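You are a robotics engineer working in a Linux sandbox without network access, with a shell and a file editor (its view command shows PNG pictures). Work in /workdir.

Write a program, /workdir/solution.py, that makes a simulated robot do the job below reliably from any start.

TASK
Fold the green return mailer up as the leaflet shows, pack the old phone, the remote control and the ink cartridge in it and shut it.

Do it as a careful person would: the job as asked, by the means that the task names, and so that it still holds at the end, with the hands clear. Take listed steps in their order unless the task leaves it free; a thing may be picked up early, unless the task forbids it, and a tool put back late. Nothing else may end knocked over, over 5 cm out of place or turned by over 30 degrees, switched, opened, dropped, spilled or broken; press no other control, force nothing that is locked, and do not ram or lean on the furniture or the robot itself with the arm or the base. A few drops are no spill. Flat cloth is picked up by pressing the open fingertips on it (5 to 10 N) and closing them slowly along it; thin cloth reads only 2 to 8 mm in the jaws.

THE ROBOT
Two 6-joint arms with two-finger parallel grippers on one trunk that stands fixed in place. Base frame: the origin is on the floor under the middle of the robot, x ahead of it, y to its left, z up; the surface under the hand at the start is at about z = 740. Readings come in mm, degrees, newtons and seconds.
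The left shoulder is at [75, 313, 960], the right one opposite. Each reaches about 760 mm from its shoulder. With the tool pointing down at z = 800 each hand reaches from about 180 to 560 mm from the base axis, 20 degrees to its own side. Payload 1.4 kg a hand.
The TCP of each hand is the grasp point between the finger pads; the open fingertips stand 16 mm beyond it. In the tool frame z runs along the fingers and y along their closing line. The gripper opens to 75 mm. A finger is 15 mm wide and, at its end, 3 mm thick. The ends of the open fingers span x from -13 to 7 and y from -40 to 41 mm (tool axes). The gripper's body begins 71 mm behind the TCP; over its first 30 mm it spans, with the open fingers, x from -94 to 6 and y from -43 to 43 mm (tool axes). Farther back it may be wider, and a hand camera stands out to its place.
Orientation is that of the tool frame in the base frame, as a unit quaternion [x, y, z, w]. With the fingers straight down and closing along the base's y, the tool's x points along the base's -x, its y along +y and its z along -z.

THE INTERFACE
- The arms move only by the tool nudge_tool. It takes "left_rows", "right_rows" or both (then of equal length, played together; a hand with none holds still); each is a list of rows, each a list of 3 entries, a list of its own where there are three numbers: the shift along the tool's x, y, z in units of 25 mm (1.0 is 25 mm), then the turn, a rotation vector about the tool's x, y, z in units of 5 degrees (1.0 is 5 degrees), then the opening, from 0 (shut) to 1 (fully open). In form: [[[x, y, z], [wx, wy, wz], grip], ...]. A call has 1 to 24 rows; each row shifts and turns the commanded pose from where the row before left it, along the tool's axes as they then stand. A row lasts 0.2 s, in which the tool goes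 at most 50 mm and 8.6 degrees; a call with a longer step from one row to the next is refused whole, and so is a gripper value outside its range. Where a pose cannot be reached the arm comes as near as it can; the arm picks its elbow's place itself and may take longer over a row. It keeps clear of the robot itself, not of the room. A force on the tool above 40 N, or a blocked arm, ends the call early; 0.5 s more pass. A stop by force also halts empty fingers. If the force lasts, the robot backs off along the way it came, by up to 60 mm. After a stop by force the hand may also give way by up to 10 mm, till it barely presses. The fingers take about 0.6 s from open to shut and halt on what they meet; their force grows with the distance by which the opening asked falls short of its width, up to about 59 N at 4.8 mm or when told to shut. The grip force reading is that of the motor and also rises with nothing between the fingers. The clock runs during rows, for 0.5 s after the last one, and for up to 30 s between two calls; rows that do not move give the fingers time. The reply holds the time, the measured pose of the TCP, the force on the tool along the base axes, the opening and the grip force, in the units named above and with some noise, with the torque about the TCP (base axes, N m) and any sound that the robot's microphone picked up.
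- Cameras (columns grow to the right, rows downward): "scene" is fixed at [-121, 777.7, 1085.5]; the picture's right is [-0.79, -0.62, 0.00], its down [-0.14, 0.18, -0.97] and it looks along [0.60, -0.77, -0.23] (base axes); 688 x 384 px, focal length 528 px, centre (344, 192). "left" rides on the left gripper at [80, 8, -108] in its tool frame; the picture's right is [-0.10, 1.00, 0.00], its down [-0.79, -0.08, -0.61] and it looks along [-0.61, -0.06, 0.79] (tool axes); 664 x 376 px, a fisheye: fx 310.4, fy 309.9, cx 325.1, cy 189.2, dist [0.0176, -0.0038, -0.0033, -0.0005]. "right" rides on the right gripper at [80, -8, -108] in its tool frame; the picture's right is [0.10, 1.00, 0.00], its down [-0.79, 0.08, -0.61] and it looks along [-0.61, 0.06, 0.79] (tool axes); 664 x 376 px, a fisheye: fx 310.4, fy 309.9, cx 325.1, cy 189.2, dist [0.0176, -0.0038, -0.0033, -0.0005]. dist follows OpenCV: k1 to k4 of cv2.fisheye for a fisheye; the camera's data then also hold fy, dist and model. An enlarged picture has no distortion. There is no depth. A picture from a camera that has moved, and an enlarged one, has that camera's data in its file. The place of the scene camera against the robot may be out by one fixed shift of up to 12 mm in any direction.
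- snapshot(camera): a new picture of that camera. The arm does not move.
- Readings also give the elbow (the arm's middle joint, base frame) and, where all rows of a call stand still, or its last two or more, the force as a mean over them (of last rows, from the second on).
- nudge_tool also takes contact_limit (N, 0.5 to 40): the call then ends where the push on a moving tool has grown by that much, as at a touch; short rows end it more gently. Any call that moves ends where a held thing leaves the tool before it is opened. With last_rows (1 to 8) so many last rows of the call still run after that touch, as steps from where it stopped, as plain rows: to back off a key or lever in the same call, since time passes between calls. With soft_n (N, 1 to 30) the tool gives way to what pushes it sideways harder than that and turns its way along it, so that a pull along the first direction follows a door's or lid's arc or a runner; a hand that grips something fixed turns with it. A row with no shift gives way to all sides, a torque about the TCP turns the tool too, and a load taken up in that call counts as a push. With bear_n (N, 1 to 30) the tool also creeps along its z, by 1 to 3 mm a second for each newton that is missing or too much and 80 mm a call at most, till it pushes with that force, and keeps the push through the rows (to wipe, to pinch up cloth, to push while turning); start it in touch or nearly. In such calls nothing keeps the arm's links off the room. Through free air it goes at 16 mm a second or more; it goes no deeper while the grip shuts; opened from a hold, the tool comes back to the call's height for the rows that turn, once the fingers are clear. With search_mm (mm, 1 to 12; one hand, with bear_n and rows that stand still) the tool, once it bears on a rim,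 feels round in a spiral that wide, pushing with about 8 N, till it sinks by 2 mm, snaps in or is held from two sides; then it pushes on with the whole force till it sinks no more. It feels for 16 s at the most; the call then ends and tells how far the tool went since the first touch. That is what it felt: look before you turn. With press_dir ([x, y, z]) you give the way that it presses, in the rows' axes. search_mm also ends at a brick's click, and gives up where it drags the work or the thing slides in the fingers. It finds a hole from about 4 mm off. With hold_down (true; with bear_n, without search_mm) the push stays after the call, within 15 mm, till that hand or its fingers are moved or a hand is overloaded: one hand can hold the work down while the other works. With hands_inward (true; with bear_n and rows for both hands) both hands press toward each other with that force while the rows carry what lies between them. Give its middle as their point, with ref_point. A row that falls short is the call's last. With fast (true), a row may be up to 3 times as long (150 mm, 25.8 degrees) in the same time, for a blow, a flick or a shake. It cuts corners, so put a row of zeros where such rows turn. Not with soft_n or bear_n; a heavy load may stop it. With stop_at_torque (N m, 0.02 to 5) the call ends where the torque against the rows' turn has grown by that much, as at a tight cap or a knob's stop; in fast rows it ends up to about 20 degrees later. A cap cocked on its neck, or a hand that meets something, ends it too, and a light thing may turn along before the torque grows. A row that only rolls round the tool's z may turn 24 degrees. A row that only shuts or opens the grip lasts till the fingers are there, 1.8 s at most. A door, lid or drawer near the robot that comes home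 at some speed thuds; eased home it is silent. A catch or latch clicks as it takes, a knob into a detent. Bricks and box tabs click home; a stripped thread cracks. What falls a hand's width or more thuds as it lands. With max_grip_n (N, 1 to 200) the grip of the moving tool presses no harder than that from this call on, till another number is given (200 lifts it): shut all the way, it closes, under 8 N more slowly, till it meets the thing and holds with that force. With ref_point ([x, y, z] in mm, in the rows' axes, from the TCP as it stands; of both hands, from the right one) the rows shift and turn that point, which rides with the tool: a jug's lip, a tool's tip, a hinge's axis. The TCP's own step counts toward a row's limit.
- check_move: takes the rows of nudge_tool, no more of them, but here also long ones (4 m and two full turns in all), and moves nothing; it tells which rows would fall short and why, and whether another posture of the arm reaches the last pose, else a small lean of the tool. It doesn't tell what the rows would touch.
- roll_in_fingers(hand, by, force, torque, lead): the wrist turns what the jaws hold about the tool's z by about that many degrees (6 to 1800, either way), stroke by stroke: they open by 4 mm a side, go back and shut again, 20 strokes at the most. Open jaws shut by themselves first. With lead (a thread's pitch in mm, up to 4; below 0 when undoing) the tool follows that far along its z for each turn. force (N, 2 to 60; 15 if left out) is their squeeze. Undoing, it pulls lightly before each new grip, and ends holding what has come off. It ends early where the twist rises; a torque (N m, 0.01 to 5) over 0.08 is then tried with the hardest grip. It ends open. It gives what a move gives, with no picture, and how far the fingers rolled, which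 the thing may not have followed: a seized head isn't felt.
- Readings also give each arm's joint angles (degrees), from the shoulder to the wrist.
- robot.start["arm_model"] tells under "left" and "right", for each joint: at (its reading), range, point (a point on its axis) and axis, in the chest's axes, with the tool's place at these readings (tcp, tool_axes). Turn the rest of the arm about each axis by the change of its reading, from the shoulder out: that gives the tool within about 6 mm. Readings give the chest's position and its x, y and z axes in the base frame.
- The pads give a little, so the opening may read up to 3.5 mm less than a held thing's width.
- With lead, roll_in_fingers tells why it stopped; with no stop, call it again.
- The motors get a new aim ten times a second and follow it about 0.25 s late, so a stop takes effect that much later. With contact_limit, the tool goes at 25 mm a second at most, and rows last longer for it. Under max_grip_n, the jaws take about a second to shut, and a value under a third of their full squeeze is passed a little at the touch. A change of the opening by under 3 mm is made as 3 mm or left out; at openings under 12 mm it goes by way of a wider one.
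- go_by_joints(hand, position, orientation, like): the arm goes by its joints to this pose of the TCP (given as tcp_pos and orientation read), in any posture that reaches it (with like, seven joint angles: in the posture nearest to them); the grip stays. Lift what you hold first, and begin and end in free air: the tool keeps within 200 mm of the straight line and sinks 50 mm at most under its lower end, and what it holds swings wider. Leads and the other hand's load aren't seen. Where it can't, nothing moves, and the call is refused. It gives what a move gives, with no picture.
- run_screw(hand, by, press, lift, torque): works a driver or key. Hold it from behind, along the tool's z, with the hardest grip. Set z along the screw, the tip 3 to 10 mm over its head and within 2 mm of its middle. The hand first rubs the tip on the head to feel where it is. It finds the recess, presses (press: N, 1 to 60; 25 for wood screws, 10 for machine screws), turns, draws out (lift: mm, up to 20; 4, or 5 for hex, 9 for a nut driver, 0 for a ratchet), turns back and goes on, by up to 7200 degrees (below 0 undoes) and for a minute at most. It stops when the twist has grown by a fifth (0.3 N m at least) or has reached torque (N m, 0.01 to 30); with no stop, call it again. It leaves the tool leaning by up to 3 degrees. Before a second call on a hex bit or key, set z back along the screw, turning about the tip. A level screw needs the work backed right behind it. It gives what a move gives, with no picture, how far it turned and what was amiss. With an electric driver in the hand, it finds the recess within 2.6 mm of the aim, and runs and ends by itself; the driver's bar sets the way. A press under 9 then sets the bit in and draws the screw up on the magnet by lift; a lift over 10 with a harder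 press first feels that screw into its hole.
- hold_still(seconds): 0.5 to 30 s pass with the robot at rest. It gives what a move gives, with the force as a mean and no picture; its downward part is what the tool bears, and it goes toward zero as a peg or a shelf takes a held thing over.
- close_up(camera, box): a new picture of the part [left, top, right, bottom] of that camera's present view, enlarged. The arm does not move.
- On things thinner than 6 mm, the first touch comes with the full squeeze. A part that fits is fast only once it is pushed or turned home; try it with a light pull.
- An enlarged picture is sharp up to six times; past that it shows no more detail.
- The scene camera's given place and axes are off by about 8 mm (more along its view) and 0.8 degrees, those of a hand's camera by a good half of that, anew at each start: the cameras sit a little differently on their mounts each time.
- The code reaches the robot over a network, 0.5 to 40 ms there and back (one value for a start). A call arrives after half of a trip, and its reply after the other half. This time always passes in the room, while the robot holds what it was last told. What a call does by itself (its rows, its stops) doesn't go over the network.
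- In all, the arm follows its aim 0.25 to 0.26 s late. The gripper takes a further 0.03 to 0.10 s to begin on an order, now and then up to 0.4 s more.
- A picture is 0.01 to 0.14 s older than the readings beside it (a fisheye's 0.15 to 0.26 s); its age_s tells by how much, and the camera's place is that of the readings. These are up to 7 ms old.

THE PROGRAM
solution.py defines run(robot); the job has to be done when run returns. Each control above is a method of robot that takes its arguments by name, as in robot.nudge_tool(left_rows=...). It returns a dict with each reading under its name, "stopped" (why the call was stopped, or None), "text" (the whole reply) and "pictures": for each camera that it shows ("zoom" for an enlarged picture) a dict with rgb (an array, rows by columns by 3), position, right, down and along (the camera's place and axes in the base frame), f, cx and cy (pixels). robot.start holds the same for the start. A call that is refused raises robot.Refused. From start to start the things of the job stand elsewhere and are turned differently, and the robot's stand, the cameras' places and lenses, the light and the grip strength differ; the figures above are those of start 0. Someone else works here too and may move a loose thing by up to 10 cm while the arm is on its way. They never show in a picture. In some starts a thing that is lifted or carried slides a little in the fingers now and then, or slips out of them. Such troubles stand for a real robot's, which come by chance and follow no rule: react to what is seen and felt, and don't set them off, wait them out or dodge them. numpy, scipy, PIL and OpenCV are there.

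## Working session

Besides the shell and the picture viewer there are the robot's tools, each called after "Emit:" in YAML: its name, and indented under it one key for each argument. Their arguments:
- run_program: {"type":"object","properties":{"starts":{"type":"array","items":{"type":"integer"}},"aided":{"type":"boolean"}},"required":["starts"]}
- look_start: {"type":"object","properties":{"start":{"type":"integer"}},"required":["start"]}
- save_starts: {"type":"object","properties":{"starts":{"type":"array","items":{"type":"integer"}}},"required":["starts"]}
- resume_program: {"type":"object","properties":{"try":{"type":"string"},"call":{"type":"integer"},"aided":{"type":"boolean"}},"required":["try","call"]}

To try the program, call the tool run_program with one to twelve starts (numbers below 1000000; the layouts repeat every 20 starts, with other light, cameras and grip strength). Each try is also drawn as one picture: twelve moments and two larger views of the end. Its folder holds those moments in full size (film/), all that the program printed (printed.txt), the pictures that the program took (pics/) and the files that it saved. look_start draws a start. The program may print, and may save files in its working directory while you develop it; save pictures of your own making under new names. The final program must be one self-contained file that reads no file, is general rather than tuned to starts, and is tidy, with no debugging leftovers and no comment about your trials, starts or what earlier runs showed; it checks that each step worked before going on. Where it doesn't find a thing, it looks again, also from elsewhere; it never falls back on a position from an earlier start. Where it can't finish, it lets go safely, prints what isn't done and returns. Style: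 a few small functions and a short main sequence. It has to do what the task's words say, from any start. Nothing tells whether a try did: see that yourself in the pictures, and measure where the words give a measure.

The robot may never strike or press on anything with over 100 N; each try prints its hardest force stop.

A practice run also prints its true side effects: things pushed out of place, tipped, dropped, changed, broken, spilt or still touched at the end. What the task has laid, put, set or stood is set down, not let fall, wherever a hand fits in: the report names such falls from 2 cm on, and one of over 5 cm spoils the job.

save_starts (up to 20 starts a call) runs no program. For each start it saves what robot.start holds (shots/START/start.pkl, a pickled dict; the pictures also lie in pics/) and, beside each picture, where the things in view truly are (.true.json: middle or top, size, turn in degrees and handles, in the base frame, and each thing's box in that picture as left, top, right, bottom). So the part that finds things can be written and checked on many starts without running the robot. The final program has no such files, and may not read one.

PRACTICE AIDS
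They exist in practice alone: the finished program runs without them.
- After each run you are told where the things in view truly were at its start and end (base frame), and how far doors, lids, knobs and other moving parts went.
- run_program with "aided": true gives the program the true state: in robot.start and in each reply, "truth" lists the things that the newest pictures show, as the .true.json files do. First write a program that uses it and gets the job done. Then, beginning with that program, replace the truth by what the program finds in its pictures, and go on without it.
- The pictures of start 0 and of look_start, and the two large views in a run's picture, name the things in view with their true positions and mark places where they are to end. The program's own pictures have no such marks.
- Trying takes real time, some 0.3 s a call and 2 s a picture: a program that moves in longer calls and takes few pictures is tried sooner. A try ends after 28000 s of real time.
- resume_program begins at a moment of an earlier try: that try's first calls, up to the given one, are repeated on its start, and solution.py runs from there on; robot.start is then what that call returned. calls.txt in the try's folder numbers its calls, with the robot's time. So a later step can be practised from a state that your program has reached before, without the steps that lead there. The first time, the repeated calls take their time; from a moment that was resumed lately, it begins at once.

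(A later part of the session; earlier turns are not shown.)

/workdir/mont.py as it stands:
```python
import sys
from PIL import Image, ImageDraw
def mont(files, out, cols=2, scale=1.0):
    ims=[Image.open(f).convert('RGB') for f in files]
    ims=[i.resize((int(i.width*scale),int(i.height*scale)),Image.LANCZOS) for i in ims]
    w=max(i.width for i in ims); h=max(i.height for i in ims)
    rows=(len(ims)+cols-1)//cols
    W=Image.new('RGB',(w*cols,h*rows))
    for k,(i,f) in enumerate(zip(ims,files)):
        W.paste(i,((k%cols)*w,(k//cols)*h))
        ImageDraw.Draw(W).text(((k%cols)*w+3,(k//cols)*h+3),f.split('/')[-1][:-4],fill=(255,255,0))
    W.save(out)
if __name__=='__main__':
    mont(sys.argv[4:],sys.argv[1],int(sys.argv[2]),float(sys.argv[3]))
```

View /workdir/v/a.png

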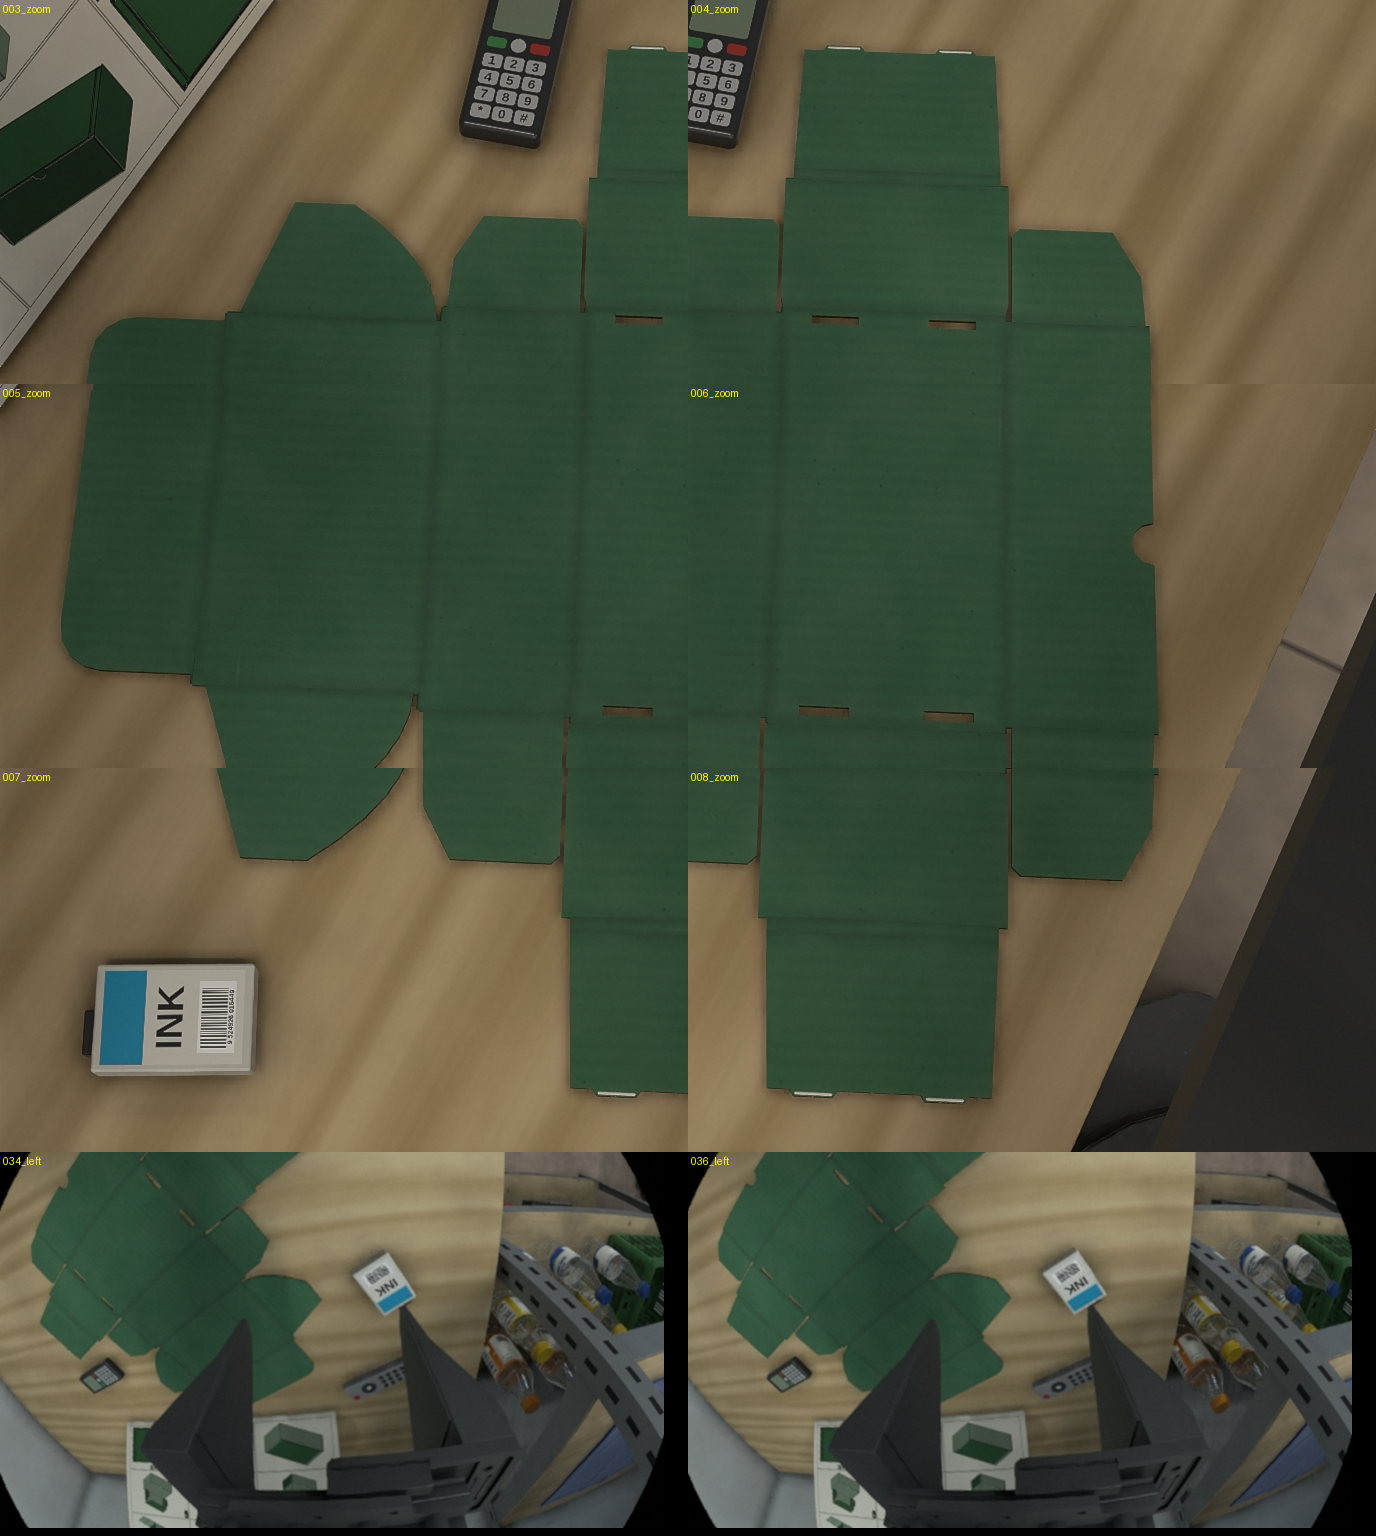

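```bash
cd /workdir; cat > rect.py <<'EOF'
import json,glob,numpy as np,cv2
from PIL import Image
# orthophoto in the box frame (u to lid, v to left), 4 px / mm
c=np.array([380,-180,743.]); a=np.radians(25)
U=np.array([np.cos(a),np.sin(a),0]);V=np.array([-np.sin(a),np.cos(a),0])
S=4
us=np.arange(-160,330,1/S);vs=np.arange(-280,280,1/S)
uu,vv=np.meshgrid(us,vs,indexing='ij')
P=c+uu[...,None]*U+vv[...,None]*V
out=np.zeros(uu.shape+(3,),np.uint8)
for f in sorted(glob.glob('runs/003_start4/pics/*zoom.png')):
    j=json.load(open(f[:-4]+'.json'));im=np.array(Image.open(f).convert('RGB'))
    d=P-j['position'];z=d@j['along']
    x=(d@j['right']/z*j['f']+j['cx']).astype(np.float32);y=(d@j['down']/z*j['f']+j['cy']).astype(np.float32)
    m=(x>2)&(x<im.shape[1]-3)&(y>2)&(y<im.shape[0]-3)
    out[m]=cv2.remap(im,x-.5,y-.5,cv2.INTER_CUBIC)[m]
np.save('v/ortho.npy',out)
o=out.astype(float)
g=((o[...,1]-o[...,0])/(o.sum(2)+1)>0.045).astype(np.uint8)
cs,h=cv2.findContours(g,cv2.RETR_CCOMP,cv2.CHAIN_APPROX_NONE)
for k in cs:
    if cv2.contourArea(k)>300:
        p=cv2.approxPolyDP(k,3,True)[:,0]
        print(cv2.contourArea(k)/16,[(round(float(us[y]),1),round(float(vs[x]),1)) for x,y in p])
Image.fromarray(out[::-1,::-1]).resize((1120,980)).save('v/a.png')
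EOF
python3 rect.py; python3 - <<'EOF'
import json,glob,numpy as np,ast
T={}
for l in open('/workdir/runs/003_start4/printed.txt'):
    if l.startswith('{'):
        t=ast.literal_eval(l);T[t['name']]=t
import collections
acc=collections.defaultdict(list)
for s in range(20):
    T={}
    for f in glob.glob(f'/workdir/shots/{s}/pics/*.true.json'):
        for t in json.load(open(f))['things']: T[t['name']]=t
    b=T['green return mailer'];c=np.array(b['centre']);a=np.radians(b['yaw']+90)
    P=np.array([np.array(T[n]['pivot'])-c for n in T if 'pivot' in T[n]])
    R=np.array([[np.cos(a),np.sin(a),0],[-np.sin(a),np.cos(a),0],[0,0,1]])
    for n,t in T.items():
        if 'pivot' in t:
            acc[n].append(np.r_[R@(t['pivot']-c),R@(t['centre']-c),R@(t.get('handles',[c])[0]-c)])
np.set_printoptions(precision=1,suppress=True,linewidth=200)
for n in sorted(acc): print(n[20:].ljust(18),len(acc[n]),np.mean(acc[n],0))
EOF
```

```text
1036.96875 [(306.8, -179.2), (309.0, -178.5), (329.8, -160.5), (329.8, -127.0), (291.0, -160.2), (291.8, -163.0)]
1690.125 [(307.2, -223.0), (329.8, -205.2), (329.8, -162.8), (311.8, -177.8), (309.8, -181.5), (307.8, -181.8), (289.5, -162.8), (289.5, -202.2)]
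828.59375 [(238.8, 253.8), (240.2, 211.5), (258.8, 212.0), (259.5, 218.2), (257.8, 254.2)]
1928.53125 [(233.8, -264.8), (306.8, -262.0), (263.2, -211.8), (260.2, -214.8), (254.2, -228.0)]
54.875 [(267.8, -225.0), (297.0, -258.8), (298.2, -262.0), (275.5, -235.8)]
87.40625 [(91.5, -246.5), (93.5, -248.5), (101.5, -249.5), (103.2, -247.0), (103.5, -243.2), (102.2, -241.8), (93.5, -240.8), (91.8, -242.8)]
136171.3125 [(-63.5, -241.8), (-54.0, -242.0), (-52.2, -244.2), (-51.0, -243.0), (-35.5, -243.0), (-33.5, -244.0), (-30.5, -242.0), (3.8, -242.0), (7.5, -244.5), (8.5, -243.5), (19.2, -243.2), (26.0, -244.5), (27.8, -242.5), (37.5, -242.0), (41.2, -166.0), (45.2, -165.0), (46.5, -115.5), (45.2, -91.8), (46.5, -88.8), (48.2, -89.0), (49.0, -90.5), (48.0, -136.5), (52.2, -140.8), (100.0, -140.8), (113.8, -117.0), (116.0, -90.8), (119.0, -88.5), (119.5, -82.0), (120.8, -81.5), (123.0, -92.2), (129.2, -107.2), (141.2, -123.2), (153.5, -134.8), (167.2, -145.0), (196.8, -145.5), (198.8, -144.5), (222.2, -82.2), (227.5, -82.2), (229.0, -81.0), (229.8, -77.0), (272.8, -77.5), (281.2, -76.0), (289.5, -70.5), (293.5, -64.5), (295.2, -57.8), (296.8, 65.8), (295.2, 73.8), (290.2, 81.2), (283.0, 86.0), (275.2, 87.8), (234.8, 87.8), (231.0, 89.0), (231.0, 92.0), (229.8, 93.5), (224.0, 93.8), (201.0, 156.8), (170.0, 157.0), (156.2, 147.0), (142.8, 134.5), (133.5, 123.0), (127.5, 112.2), (122.8, 94.5), (121.0, 95.8), (121.0, 101.0), (117.8, 103.2), (116.2, 129.2), (102.2, 154.0), (55.2, 154.2), (50.8, 150.0), (50.5, 103.8), (49.2, 102.8), (47.8, 103.5), (47.0, 106.8), (48.5, 111.5), (48.8, 179.2), (44.5, 180.5), (42.2, 256.0), (33.0, 256.8), (30.0, 259.8), (29.5, 257.8), (13.5, 257.8), (12.5, 259.5), (10.0, 257.0), (-27.0, 257.2), (-29.2, 260.0), (-30.2, 260.0), (-30.2, 258.2), (-46.5, 258.2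), (-47.5, 260.0), (-50.0, 257.5), (-59.5, 257.0), (-63.5, 180.8), (-67.0, 180.5), (-68.0, 111.2), (-67.0, 106.8), (-68.2, 103.8), (-70.2, 104.5), (-69.8, 151.5), (-74.0, 155.5), (-121.2, 155.8), (-136.0, 130.8), (-137.8, 106.0), (-140.0, 103.8), (-140.8, 19.8), (-135.0, 17.2), (-131.2, 13.2), (-130.0, 7.0), (-132.0, 1.8), (-141.0, -4.0), (-141.5, -87.0), (-139.2, -89.2), (-138.0, -115.0), (-124.2, -139.5), (-76.8, -140.0), (-72.5, -136.2), (-72.0, -90.0), (-71.0, -88.0), (-69.2, -88.8), (-68.5, -91.8), (-70.0, -97.0), (-70.2, -163.5), (-66.0, -165.5)]
118.09375 [(7.5, 100.2), (8.5, 101.5), (31.5, 101.2), (32.2, 98.2), (31.5, 96.8), (10.5, 96.2), (7.8, 97.5)]
110.0625 [(6.0, -85.8), (6.8, -82.8), (29.5, -82.8), (30.2, -83.8), (29.2, -87.8), (7.0, -87.2)]
116.53125 [(-52.0, 98.5), (-51.2, 102.0), (-27.8, 101.2), (-28.5, 97.0), (-51.0, 97.2)]
115.25 [(-53.5, -86.0), (-53.2, -83.0), (-51.2, -82.0), (-29.2, -83.2), (-29.2, -85.8), (-31.0, -87.2), (-50.5, -87.2)]
back wall          17 [56.6 -0.1  0.  93.3 -0.3  0.   0.   0.   0. ]
front wall         13 [-56.2   0.1   0.  -92.7  -0.1   0.    0.    0.    0. ]
left back ear      8 [ 94.   94.8   0.   91.9 120.1   0.   88.1 139.4   0. ]
left front ear     15 [-93.5  95.    0.  -91.2 120.4   0.  -87.3 139.5   0. ]
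left inner wall    12 [  0.5 177.9   0.    0.2 213.9   0.    0.5 242.4   0. ]
left lid wing      2 [182.8  86.7   0.  183.9 113.9   0.  194.5 142.5   0. ]
left outer wall    16 [  0.3  98.3   0.    0.3 135.    0.    0.    0.    0. ]
left wall top      13 [  0.3 171.4   0.    0.3 174.9   0.    0.    0.    0. ]
lid                7 [129.6  -0.    0.  184.6  -0.1   0.    0.    0.    0. ]
right back ear     19 [  93.5  -95.2    0.    91.5 -120.5    0.    87.6 -139.6    0. ]
right front ear    18 [ -93.9  -94.9    0.   -91.8 -120.1    0.   -87.9 -139.3    0. ]
right inner wall   20 [  -0.2 -178.1    0.    -0.3 -214.1    0.    -0.3 -242.4    0. ]
right lid wing     11 [ 182.7  -87.3    0.   183.9 -114.4    0.   194.1 -143.3    0. ]
right outer wall   20 [  -0.1  -98.2    0.    -0.2 -135.1    0.     0.     0.     0. ]
right wall top     20 [  -0.3 -171.4    0.    -0.3 -174.9    0.     0.     0.     0. ]
```

View /workdir/v/a.png

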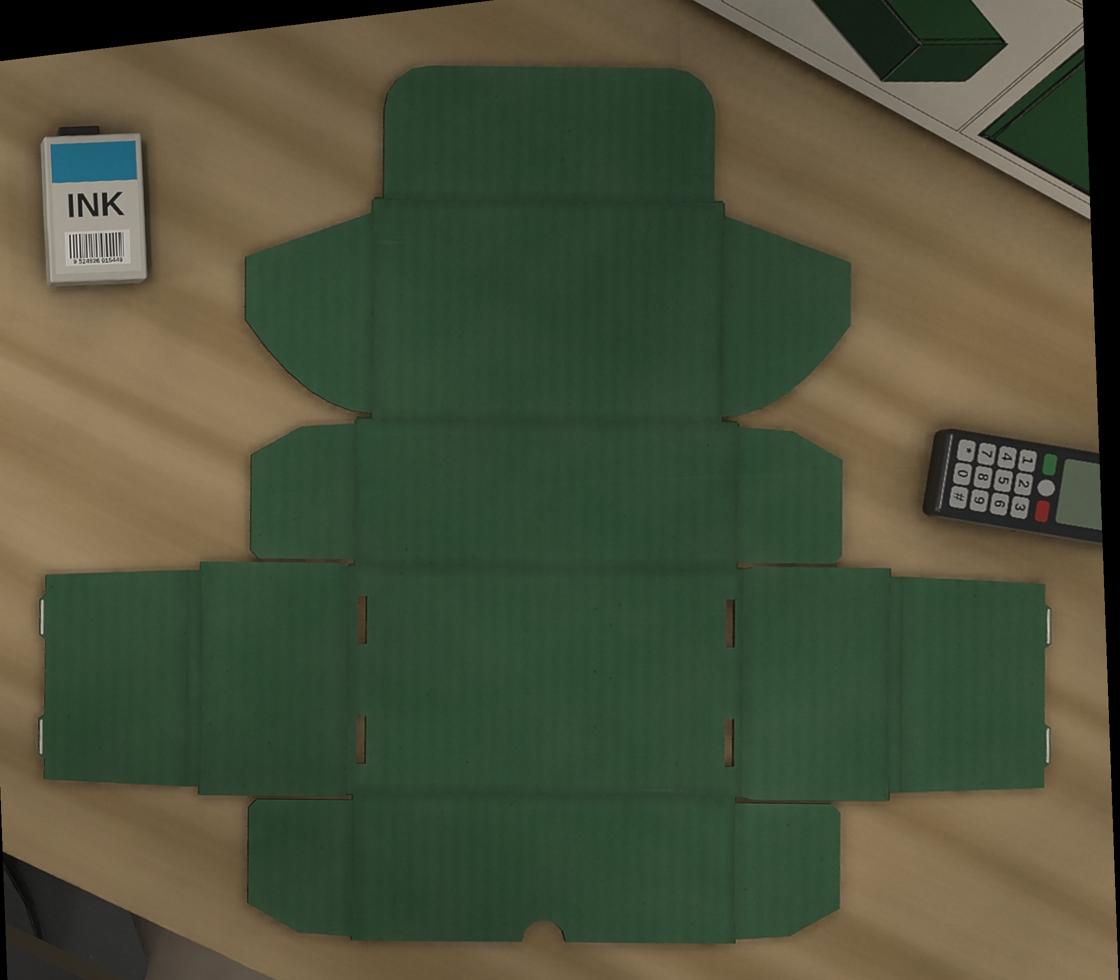

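```bash
cd /workdir
cat > lib.py <<'EOF'
import json, pickle, numpy as np, cv2
from scipy.spatial.transform import Rotation as Rot
np.set_printoptions(precision=1, suppress=True, linewidth=200)
def unit(v):
    v=np.asarray(v,float); return v/np.linalg.norm(v)
def rot(axis,deg):
    return Rot.from_rotvec(unit(axis)*np.radians(deg)).as_matrix()
def frame(R=np.eye(3),p=(0,0,0)):
    T=np.eye(4);T[:3,:3]=R;T[:3,3]=p;return T
def inv(T):
    return frame(T[:3,:3].T,-T[:3,:3].T@T[:3,3])
def apply(T,P):
    return np.asarray(P,float)@T[:3,:3].T+T[:3,3]
def hinge(point,axis,deg):
    R=rot(axis,deg);point=np.asarray(point,float);return frame(R,point-R@point)
def rotvec(R):
    return np.degrees(Rot.from_matrix(R).as_rotvec())
X,Y,Z=np.eye(3)
DOWN=np.diag([-1.,1,-1])
def pose_of(r,h):
    return frame(Rot.from_quat(r[h+'_orientation']).as_matrix(),r[h+'_tcp_pos'])
def rows_between(A,B,grip,step=30,astep=7.5,n=None):
    rv=Rot.from_matrix(A[:3,:3].T@B[:3,:3]).as_rotvec();d=B[:3,3]-A[:3,3]
    if n is None: n=max(1,int(np.ceil(max(np.linalg.norm(d)/step,np.degrees(np.linalg.norm(rv))/astep))))
    rows=[];R=A[:3,:3]
    for i in range(n):
        rows.append([[float(x) for x in R.T@d/n/25],[float(x) for x in np.degrees(rv)/n/5],float(grip)])
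        R=R@Rot.from_rotvec(rv/n).as_matrix()
    return rows
class Kin:
    J=[0,1,3,4,5,6]
    def __init__(s,start,h):
        m=start['arm_model'][h];c=np.array(start['chest position'])
        s.q0=np.array(m['at'])[s.J];s.lim=np.array(m['range'])[s.J]
        s.pt=np.array(m['point'])[s.J]+c;s.ax=np.array([unit(m['axis'][j]) for j in s.J])
        u,_,vt=np.linalg.svd(np.array(m['tool_axes']).T)
        s.T0=frame(u@vt,np.array(m['tcp'])+c)
        s.K=np.array([np.cross(np.eye(3),a) for a in s.ax])
    def chain(s,q):
        R=np.eye(3);p=np.zeros(3);P=[];A=[]
        for i,t in enumerate(np.radians(q-s.q0)):
            P.append(R@s.pt[i]+p);A.append(R@s.ax[i])
            Ri=np.eye(3)+np.sin(t)*s.K[i]+(1-np.cos(t))*s.K[i]@s.K[i]
            R=R@Ri;p=P[-1]-R@s.pt[i]
        return frame(R,p)@s.T0,np.array(P),np.array(A)
    def fk(s,q): return s.chain(q)[0]
    def jac(s,q):
        T,P,A=s.chain(q)
        return T,np.vstack([np.cross(A,T[:3,3]-P).T*np.pi/180,A.T])
    def ik(s,T,q=None,margin=1.0):
        q=np.array(s.q0 if q is None else q,float);w=np.array([1,1,1,3,3,3.])
        for i in range(60):
            F,J=s.jac(q)
            e=np.r_[T[:3,3]-F[:3,3],rotvec(T[:3,:3]@F[:3,:3].T)]*w
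            if np.linalg.norm(e)<0.05:break
            J=J*w[:,None];d=np.linalg.solve(J.T@J+0.02*np.eye(6),J.T@e)
            q=np.clip(q+d*min(1,20/np.abs(d).max()),s.lim[:,0]+margin,s.lim[:,1]-margin)
        return q,np.linalg.norm(e)
def joints(r,h): return np.array(r[h+'_joint angles'])[Kin.J]
EOF
cat > exp.py <<'EOF'
def run(robot):
    r=robot.start
    cmd={h:pose_of(r,h) for h in('left','right')}
    def go(h,T,g=1.0):
        nonlocal r
        rows=rows_between(cmd[h],T,g);cmd[h]=T
        for i in range(0,len(rows),24):
            r=robot.nudge_tool(**{h+'_rows':rows[i:i+24]})
    c=r['pictures']['scene']
    def shot():
        T=pose_of(r,'left');d=apply(T,[-10,0,-75])-c['position'];z=d@c['along']
        x=d@c['right']/z*c['f']+c['cx'];y=d@c['down']/z*c['f']+c['cy'];w=115/z*c['f']
        robot.close_up(camera='scene',box=[int(x-w*1.79),int(y-w),int(x+w*1.79),int(y+w)])
        json.dump(T.tolist(),open('pose%d.json'%shot.n,'w'));shot.n+=1
    shot.n=0
    go('left',frame(DOWN,[310,330,950]))
    go('left',frame(DOWN,[310,300,880]));shot()
    go('left',frame(DOWN,[310,300,880]),0);shot()
    go('left',frame(rot(Z,90)@DOWN,[310,300,880]),0);shot()
    go('left',frame(rot(Z,90)@DOWN,[310,300,880]),1);shot()
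    go('left',frame(rot(Z,-90)@DOWN,[310,300,880]),1);shot()
    go('left',frame(rot(Z,-90)@DOWN,[310,300,880]),0);shot()
    robot.snapshot(camera='left')
    robot.close_up(camera='left',box=[250,110,410,200])
EOF
cat lib.py exp.py > solution.py
```

```text
(no output)
```

Emit:
run_program:
  starts: [13]

```text
start 13: the program ran to its end; ended at 15 s after 15 calls; force stops 0; side effects: none; picture: runs/004_start13/film.png
truly, at the start (base frame, mm): green return mailer middle [357.0, -55.0, 741.0], turned -72.0 degrees; old phone middle [597.0, -285.0, 748.0], turned -162.0 degrees; green return mailer inside top [361.0, -54.0, 743.0], turned -72.0 degrees; remote control middle [613.0, 179.0, 748.0], turned 102.0 degrees; ink cartridge middle [744.0, 264.0, 748.0], turned 149.0 degrees; green return mailer front wall middle [269.0, -85.0, 741.0], turned to -0.0 degrees (shut 90.0, open 0.0); green return mailer right front ear middle [308.0, -198.0, 741.0], turned to -0.0 degrees (shut 90.0, open 0.0); green return mailer right outer wall middle [400.0, -183.0, 741.0], turned to -0.0 degrees (shut 90.0, open 0.0); green return mailer back wall middle [446.0, -26.0, 741.0], turned to -0.0 degrees (shut 90.0, open 0.0); green return mailer right wall top middle [412.0, -221.0, 741.0], turned to 0.0 degrees (shut 90.0, open 0.0); green return mailer left front ear middle [232.0, 30.0, 741.0], turned to -0.0 degrees (shut 90.0, open 0.0); green return mailer right back ear middle [482.0, -140.0, 741.0], turned to 0.0 degrees (shut 90.0, open 0.0); green return mailer left outer wall middle [315.0, 73.0, 741.0], turned to -0.0 degrees (shut 90.0, open 0.0); green return mailer right inner wall middle [425.0, -259.0, 741.0], turned to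 0.0 degrees (shut 90.0, open 0.0); green return mailer left back ear middle [406.0, 88.0, 741.0], turned to 0.0 degrees (shut 90.0, open 0.0); green return mailer left wall top middle [302.0, 111.0, 741.0], turned to 0.0 degrees (shut 90.0, open 0.0)
truly, at the end (base frame, mm): green return mailer middle [357.0, -55.0, 741.0], turned -72.0 degrees; old phone middle [597.0, -285.0, 748.0], turned -162.0 degrees; green return mailer inside top [361.0, -54.0, 743.0], turned -72.0 degrees; remote control middle [613.0, 179.0, 748.0], turned 102.0 degrees; ink cartridge middle [744.0, 264.0, 748.0], turned 149.0 degrees; green return mailer left inner wall middle [290.0, 148.0, 741.0], turned to 0.0 degrees (shut 90.0, open 0.0); green return mailer front wall middle [269.0, -85.0, 741.0], turned to -0.0 degrees (shut 90.0, open 0.0); green return mailer right front ear middle [308.0, -198.0, 741.0], turned to -0.0 degrees (shut 90.0, open 0.0); green return mailer right outer wall middle [400.0, -183.0, 741.0], turned to -0.0 degrees (shut 90.0, open 0.0); green return mailer left wall top middle [302.0, 111.0, 741.0], turned to 0.0 degrees (shut 90.0, open 0.0); green return mailer back wall middle [446.0, -26.0, 741.0], turned to -0.0 degrees (shut 90.0, open 0.0); green return mailer right wall top middle [412.0, -221.0, 741.0], turned to 0.0 degrees (shut 90.0, open 0.0); green return mailer left front ear middle [232.0, 30.0, 741.0], turned to -0.0 degrees (shut 90.0, open 0.0); green return mailer right back ear middle [482.0, -140.0, 741.0], turned to 0.0 degrees (shut 90.0, open 0.0); green return mailer left outer wall middle [315.0, 73.0, 741.0], turned to -0.0 degrees (shut 90.0, open 0.0); green return mailer left back ear middle [406.0, 88.0, 741.0], turned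 to 0.0 degrees (shut 90.0, open 0.0)
truly, parts that move: green return mailer front wall turns from 90 (shut) to 0 (open) degrees: -0 at the start, -0 to -0 on the way, -0 at the end; green return mailer right front ear turns from 90 (shut) to 0 (open) degrees: -0 at the start, -0 to -0 on the way, -0 at the end; green return mailer right outer wall turns from 90 (shut) to 0 (open) degrees: -0 at the start, -0 to -0 on the way, -0 at the end; green return mailer back wall turns from 90 (shut) to 0 (open) degrees: -0 at the start, -0 to -0 on the way, -0 at the end; green return mailer right wall top turns from 90 (shut) to 0 (open) degrees: 0 at the start, 0 to 0 on the way, 0 at the end; green return mailer left front ear turns from 90 (shut) to 0 (open) degrees: -0 at the start, -0 to -0 on the way, -0 at the end; green return mailer right back ear turns from 90 (shut) to 0 (open) degrees: 0 at the start, 0 to 0 on the way, 0 at the end; green return mailer left outer wall turns from 90 (shut) to 0 (open) degrees: -0 at the start, -0 to -0 on the way, -0 at the end
```

```bash
cd /workdir; ls runs/004_start13/ runs/004_start13/pics; python3 - <<'EOF'
from lib import *
import glob
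from PIL import Image
fs=sorted(glob.glob('runs/004_start13/pics/*zoom.png'))
out=[]
for f in fs:
    im=np.array(Image.open(f).convert('RGB')).astype(float)
    im=255*(im/255)**0.6
    o='v/'+f.split('/')[-1];Image.fromarray(im.astype(np.uint8)).save(o);out.append(o)
import mont
mont.mont(out+[glob.glob('runs/004_start13/pics/01*left.png')[0]],'v/a.png',2)
EOF
```

```text
runs/004_start13/:
calls.txt
film
film.png
pics
pose0.json
pose1.json
pose2.json
pose3.json
pose4.json
pose5.json
printed.txt
solution.py

runs/004_start13/pics:
000_left.json
000_left.png
000_right.json
000_right.png
000_scene.json
000_scene.png
003_zoom.json
003_zoom.png
005_zoom.json
005_zoom.png
008_zoom.json
008_zoom.png
010_zoom.json
010_zoom.png
013_zoom.json
013_zoom.png
015_zoom.json
015_zoom.png
016_left.json
016_left.png
017_zoom.json
017_zoom.png
```

View /workdir/v/a.png

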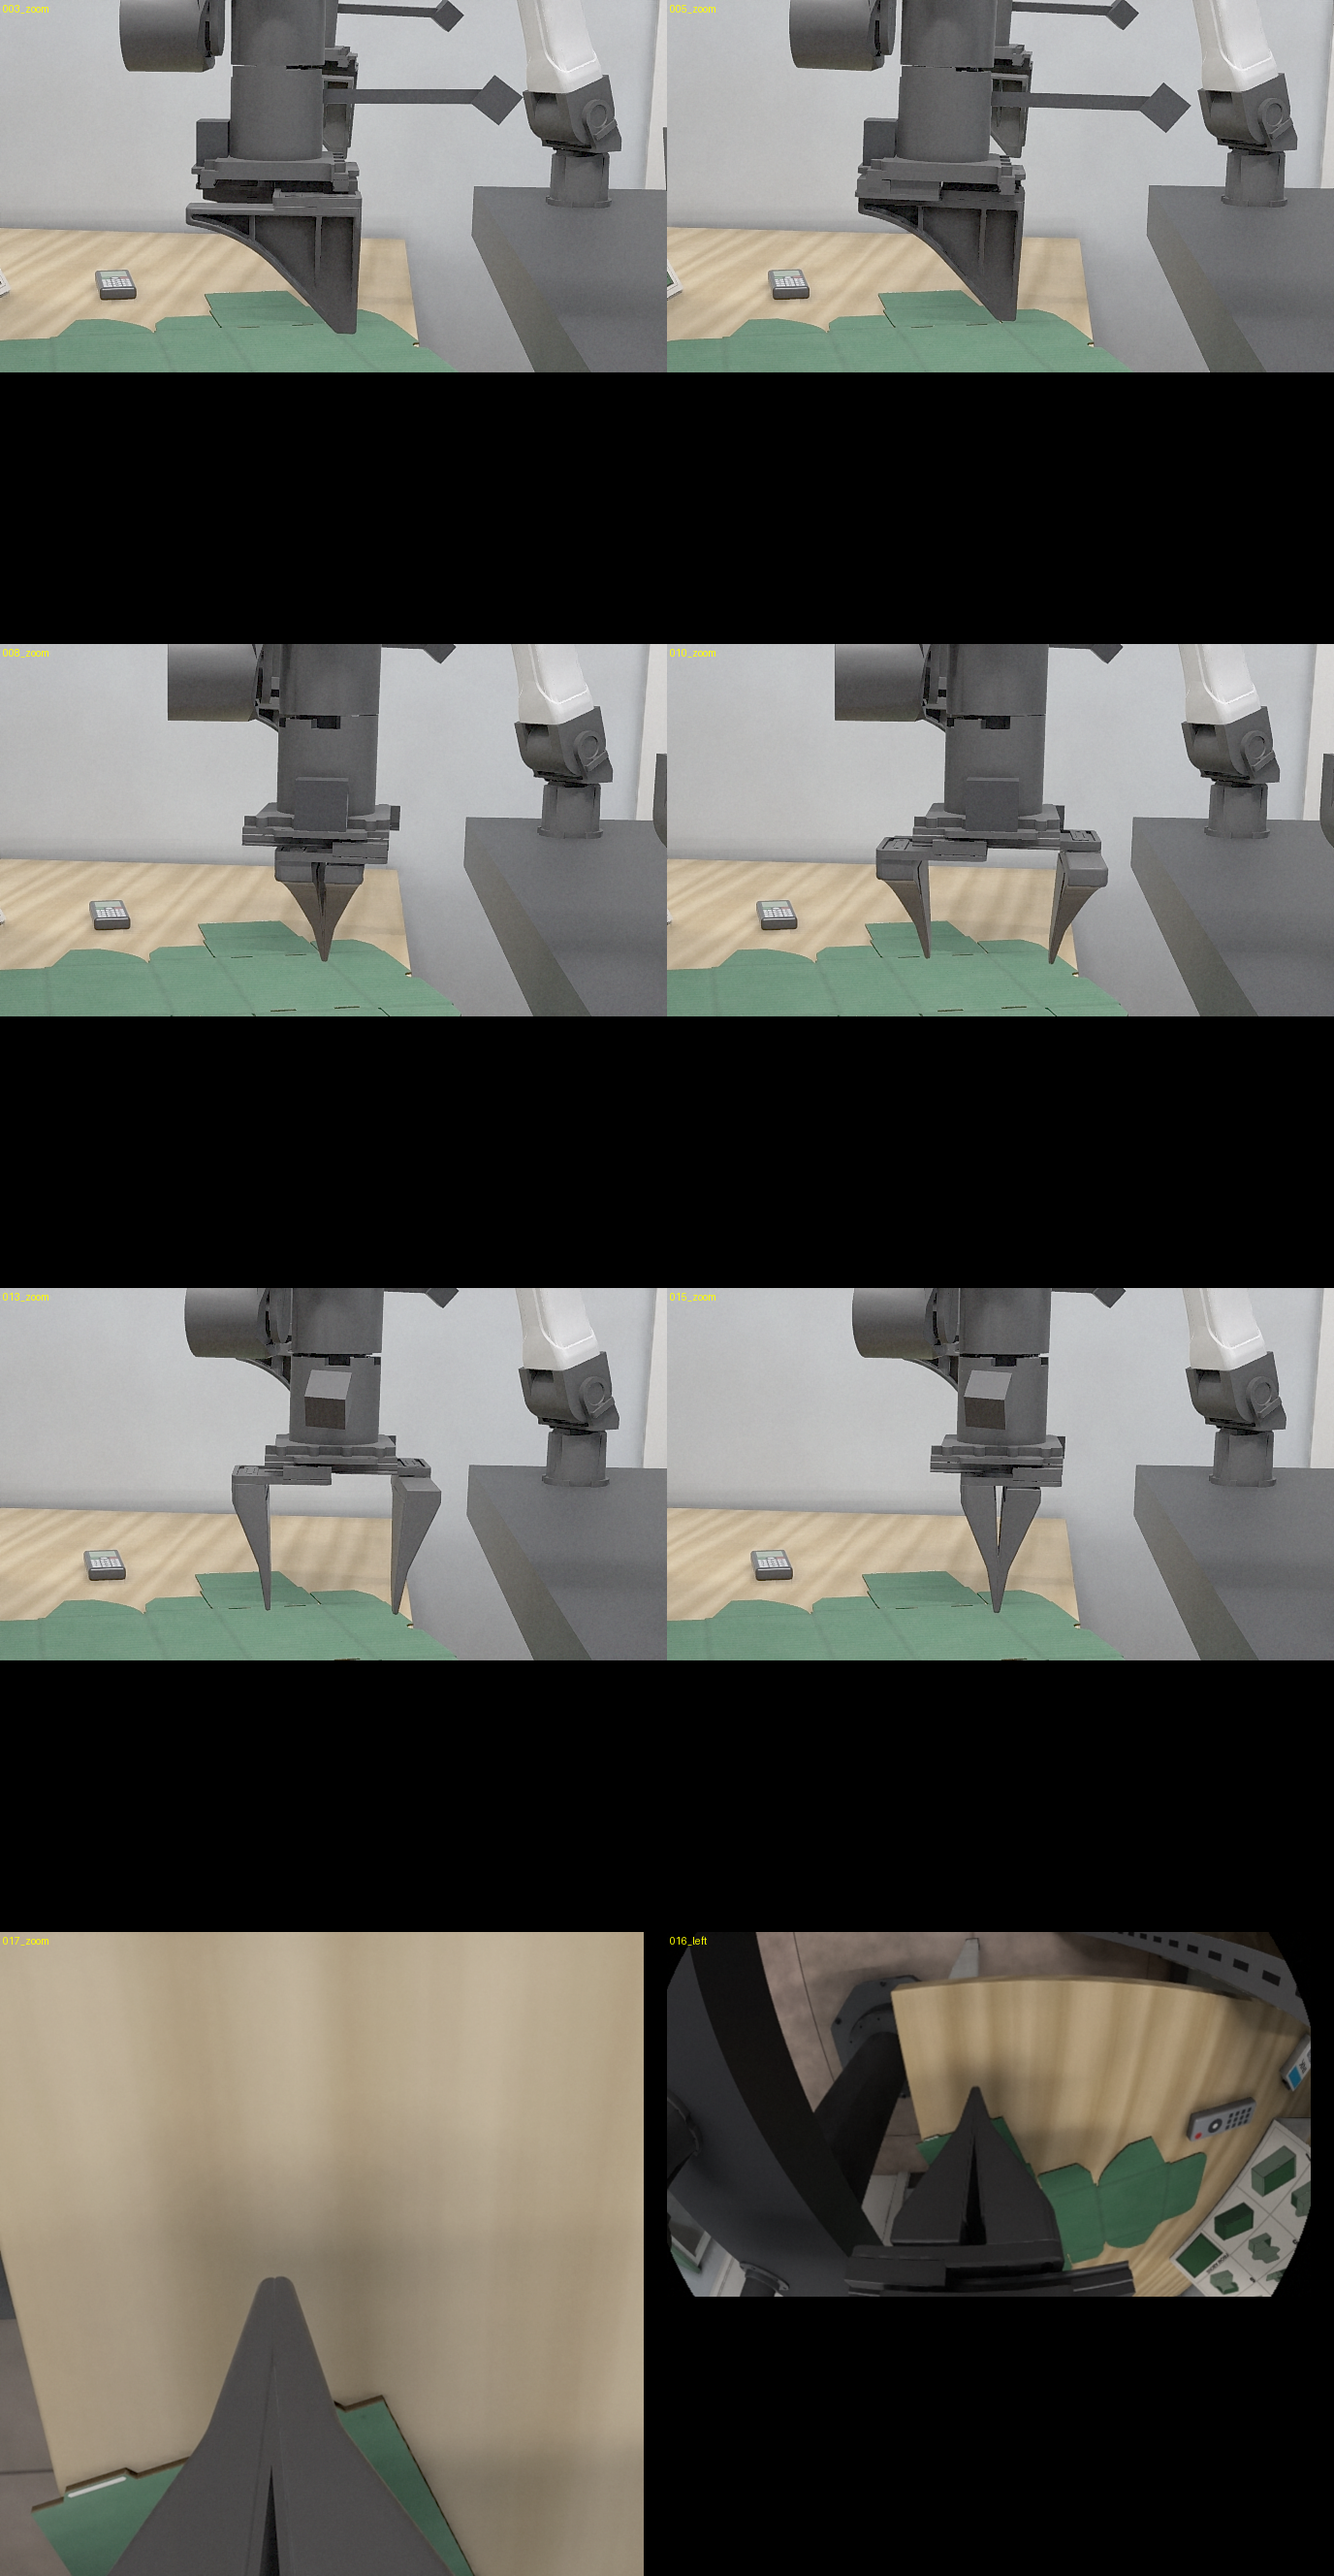

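```bash
cd /workdir
cat > exp.py <<'EOF'
def run(robot):
    r=robot.start
    K={h:Kin(r,h) for h in('left','right')}
    cmd={h:pose_of(r,h) for h in K}
    log=[]
    b=[t for t in r['truth'] if t['name']=='green return mailer'][0]
    def go(h,T,g=1.0):
        nonlocal r
        rows=rows_between(cmd[h],T,g,step=45,astep=8);cmd[h]=T
        for i in range(0,len(rows),24):
            r=robot.nudge_tool(**{h+'_rows':rows[i:i+24]})
            if [k for k in r if 'reach' in k] or r['stopped']: print(r['text'][:600]);cmd[h]=pose_of(r,h)
    rng=np.random.default_rng(1)
    go('right',frame(DOWN,[280,-330,950]))
    for h,s in(('left',1),('right',-1)):
        n=0
        while n<22:
            p=np.array([rng.uniform(230,470),s*rng.uniform(-60,220),rng.uniform(790,930)])
            R=rot(X,-s*rng.uniform(-20,45))@rot(Y,rng.uniform(-25,30))@rot(Z,rng.uniform(-90,90))@DOWN
            T=frame(R,p)
            if apply(T,[[95,0,-115],[-94,0,-50]])[:,2].min()<790: continue
            if apply(T,[[95,0,-115],[0,0,-200]])[:,0].min()<200: continue
            q=joints(r,h);ok=True;A=cmd[h]
            for row in rows_between(A,T,1):
                A=A@frame(Rot.from_rotvec(np.radians(row[1])*5).as_matrix(),np.array(row[0])*25)
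                q,e=K[h].ik(A,q,3);ok&=e<0.2
            if not ok: continue
            go(h,T,0.0 if n%3 else 1.0)
            r=robot.hold_still(seconds=0.5)
            p=robot.snapshot(camera=h)
            log.append(dict(h=h,cmd=T,r={k:v for k,v in r.items() if k!='pictures'},pic=p['pictures'][h]));n+=1
        go(h,frame(DOWN,[280,s*280,930]))
    pickle.dump(dict(start=robot.start,log=log),open('log.pkl','wb'))
EOF
cat lib.py exp.py > solution.py
```

```text
(no output)
```

Emit:
run_program:
  starts: [5,10]
  aided: true

```text
start 5: the program ran to its end; ended at 162 s after 135 calls; force stops 0; side effects: none; picture: runs/005_start5/film.png
truly, at the start (base frame, mm): green return mailer middle [303.0, 58.0, 741.0], turned -92.0 degrees; old phone middle [527.0, -242.0, 748.0], turned -64.0 degrees; green return mailer inside top [307.0, 57.0, 743.0], turned -92.0 degrees; remote control middle [517.0, 308.0, 748.0], turned -3.0 degrees; ink cartridge middle [599.0, 212.0, 748.0], turned -90.0 degrees; green return mailer right wall top middle [297.0, -117.0, 741.0], turned to 0.0 degrees (shut 90.0, open 0.0); green return mailer right outer wall middle [298.0, -77.0, 741.0], turned to -0.0 degrees (shut 90.0, open 0.0); green return mailer right inner wall middle [295.0, -156.0, 741.0], turned to 0.0 degrees (shut 90.0, open 0.0); green return mailer right back ear middle [390.0, -66.0, 741.0], turned to 0.0 degrees (shut 90.0, open 0.0); green return mailer right front ear middle [207.0, -59.0, 741.0], turned to -0.0 degrees (shut 90.0, open 0.0); green return mailer right lid wing middle [483.0, -63.0, 741.0], turned to 0.0 degrees (shut 90.0, open 0.0); green return mailer back wall middle [397.0, 54.0, 741.0], turned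 to -0.0 degrees (shut 90.0, open 0.0); green return mailer front wall middle [211.0, 61.0, 741.0], turned to -0.0 degrees (shut 90.0, open 0.0); green return mailer lid middle [488.0, 51.0, 741.0], turned to -0.0 degrees (shut 90.0, open 0.0); green return mailer left inner wall middle [311.0, 271.0, 741.0], turned to 0.0 degrees (shut 90.0, open 0.0); green return mailer left back ear middle [399.0, 174.0, 741.0], turned to 0.0 degrees (shut 90.0, open 0.0)
truly, at the end (base frame, mm): green return mailer middle [303.0, 58.0, 741.0], turned -92.0 degrees; old phone middle [527.0, -242.0, 748.0], turned -64.0 degrees; green return mailer inside top [307.0, 57.0, 743.0], turned -92.0 degrees; remote control middle [517.0, 308.0, 748.0], turned -3.0 degrees; ink cartridge middle [599.0, 212.0, 748.0], turned -90.0 degrees; green return mailer left inner wall middle [311.0, 271.0, 741.0], turned to 0.0 degrees (shut 90.0, open 0.0); green return mailer left wall top middle [310.0, 232.0, 741.0], turned to 0.0 degrees (shut 90.0, open 0.0); green return mailer left outer wall middle [308.0, 192.0, 741.0], turned to -0.0 degrees (shut 90.0, open 0.0); green return mailer right inner wall middle [295.0, -156.0, 741.0], turned to 0.0 degrees (shut 90.0, open 0.0); green return mailer left front ear middle [216.0, 181.0, 741.0], turned to -0.0 degrees (shut 90.0, open 0.0); green return mailer right wall top middle [297.0, -117.0, 741.0], turned to 0.0 degrees (shut 90.0, open 0.0); green return mailer left back ear middle [399.0, 174.0, 741.0], turned to 0.0 degrees (shut 90.0, open 0.0); green return mailer right outer wall middle [298.0, -77.0, 741.0], turned to -0.0 degrees (shut 90.0, open 0.0); green return mailer right front ear middle [207.0, -59.0, 741.0], turned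 to -0.0 degrees (shut 90.0, open 0.0); green return mailer front wall middle [211.0, 61.0, 741.0], turned to -0.0 degrees (shut 90.0, open 0.0); green return mailer right back ear middle [390.0, -66.0, 741.0], turned to 0.0 degrees (shut 90.0, open 0.0)
truly, parts that move: green return mailer right wall top turns from 90 (shut) to 0 (open) degrees: 0 at the start, 0 to 0 on the way, 0 at the end; green return mailer right outer wall turns from 90 (shut) to 0 (open) degrees: -0 at the start, -0 to -0 on the way, -0 at the end; green return mailer right inner wall turns from 90 (shut) to 0 (open) degrees: 0 at the start, 0 to 0 on the way, 0 at the end; green return mailer right back ear turns from 90 (shut) to 0 (open) degrees: 0 at the start, 0 to 0 on the way, 0 at the end; green return mailer right front ear turns from 90 (shut) to 0 (open) degrees: -0 at the start, -0 to -0 on the way, -0 at the end; green return mailer right lid wing turns from 90 (shut) to 0 (open) degrees: 0 at the start, 0 to 0 on the way, 0 at the end; green return mailer back wall turns from 90 (shut) to 0 (open) degrees: -0 at the start, -0 to -0 on the way, -0 at the end; green return mailer front wall turns from 90 (shut) to 0 (open) degrees: -0 at the start, -0 to -0 on the way, -0 at the end

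start 10: the program ran to its end; ended at 159 s after 135 calls; force stops 0; side effects: none; picture: runs/005_start10/film.png
truly, at the start (base frame, mm): green return mailer middle [329.0, -31.0, 741.0], turned -107.0 degrees; old phone middle [501.0, -300.0, 748.0], turned 172.0 degrees; green return mailer inside top [332.0, -32.0, 743.0], turned -107.0 degrees; remote control middle [564.0, 98.0, 748.0], turned 65.0 degrees; ink cartridge middle [600.0, 306.0, 748.0], turned -106.0 degrees; green return mailer left front ear middle [276.0, 111.0, 741.0], turned to -0.0 degrees (shut 90.0, open 0.0); green return mailer left wall top middle [380.0, 136.0, 741.0], turned to 0.0 degrees (shut 90.0, open 0.0); green return mailer left outer wall middle [368.0, 98.0, 741.0], turned to -0.0 degrees (shut 90.0, open 0.0); green return mailer right front ear middle [206.0, -119.0, 741.0], turned to -0.0 degrees (shut 90.0, open 0.0); green return mailer left inner wall middle [391.0, 174.0, 741.0], turned to 0.0 degrees (shut 90.0, open 0.0); green return mailer right outer wall middle [289.0, -160.0, 741.0], turned to -0.0 degrees (shut 90.0, open 0.0); green return mailer front wall middle [240.0, -4.0, 741.0], turned to -0.0 degrees (shut 90.0, open 0.0); green return mailer right wall top middle [277.0, -198.0, 741.0], turned to 0.0 degrees (shut 90.0, open 0.0); green return mailer right inner wall middle [266.0, -235.0, 741.0], turned to 0.0 degrees (shut 90.0, open 0.0); green return mailer right back ear middle [381.0, -173.0, 741.0], turned to 0.0 degrees (shut 90.0, open 0.0); green return mailer back wall middle [418.0, -58.0, 741.0], turned to -0.0 degrees (shut 90.0, open 0.0)
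truly, at the end (base frame, mm): green return mailer middle [329.0, -31.0, 741.0], turned -107.0 degrees; old phone middle [501.0, -300.0, 748.0], turned 172.0 degrees; green return mailer inside top [332.0, -32.0, 743.0], turned -107.0 degrees; remote control middle [564.0, 98.0, 748.0], turned 65.0 degrees; ink cartridge middle [600.0, 306.0, 748.0], turned -106.0 degrees; green return mailer right inner wall middle [266.0, -235.0, 741.0], turned to 0.0 degrees (shut 90.0, open 0.0); green return mailer right wall top middle [277.0, -198.0, 741.0], turned to 0.0 degrees (shut 90.0, open 0.0); green return mailer right outer wall middle [289.0, -160.0, 741.0], turned to -0.0 degrees (shut 90.0, open 0.0); green return mailer right back ear middle [381.0, -173.0, 741.0], turned to 0.0 degrees (shut 90.0, open 0.0); green return mailer left inner wall middle [391.0, 174.0, 741.0], turned to 0.0 degrees (shut 90.0, open 0.0); green return mailer right front ear middle [206.0, -119.0, 741.0], turned to -0.0 degrees (shut 90.0, open 0.0); green return mailer left front ear middle [276.0, 111.0, 741.0], turned to -0.0 degrees (shut 90.0, open 0.0); green return mailer left wall top middle [380.0, 136.0, 741.0], turned to 0.0 degrees (shut 90.0, open 0.0); green return mailer left outer wall middle [368.0, 98.0, 741.0], turned to -0.0 degrees (shut 90.0, open 0.0); green return mailer right lid wing middle [471.0, -194.0, 741.0], turned to 0.0 degrees (shut 90.0, open 0.0); green return mailer back wall middle [418.0, -58.0, 741.0], turned to -0.0 degrees (shut 90.0, open 0.0)
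truly, parts that move: green return mailer left front ear turns from 90 (shut) to 0 (open) degrees: -0 at the start, -0 to -0 on the way, -0 at the end; green return mailer left wall top turns from 90 (shut) to 0 (open) degrees: 0 at the start, 0 to 0 on the way, 0 at the end; green return mailer left outer wall turns from 90 (shut) to 0 (open) degrees: -0 at the start, -0 to -0 on the way, -0 at the end; green return mailer right front ear turns from 90 (shut) to 0 (open) degrees: -0 at the start, -0 to -0 on the way, -0 at the end; green return mailer left inner wall turns from 90 (shut) to 0 (open) degrees: 0 at the start, 0 to 0 on the way, 0 at the end; green return mailer right outer wall turns from 90 (shut) to 0 (open) degrees: -0 at the start, -0 to -0 on the way, -0 at the end; green return mailer front wall turns from 90 (shut) to 0 (open) degrees: -0 at the start, -0 to -0 on the way, -0 at the end; green return mailer right wall top turns from 90 (shut) to 0 (open) degrees: 0 at the start, 0 to 0 on the way, 0 at the end
```

```bash
ls /workdir/runs
```

```text
002_start1
003_start4
004_start13
005_start10
005_start5
```

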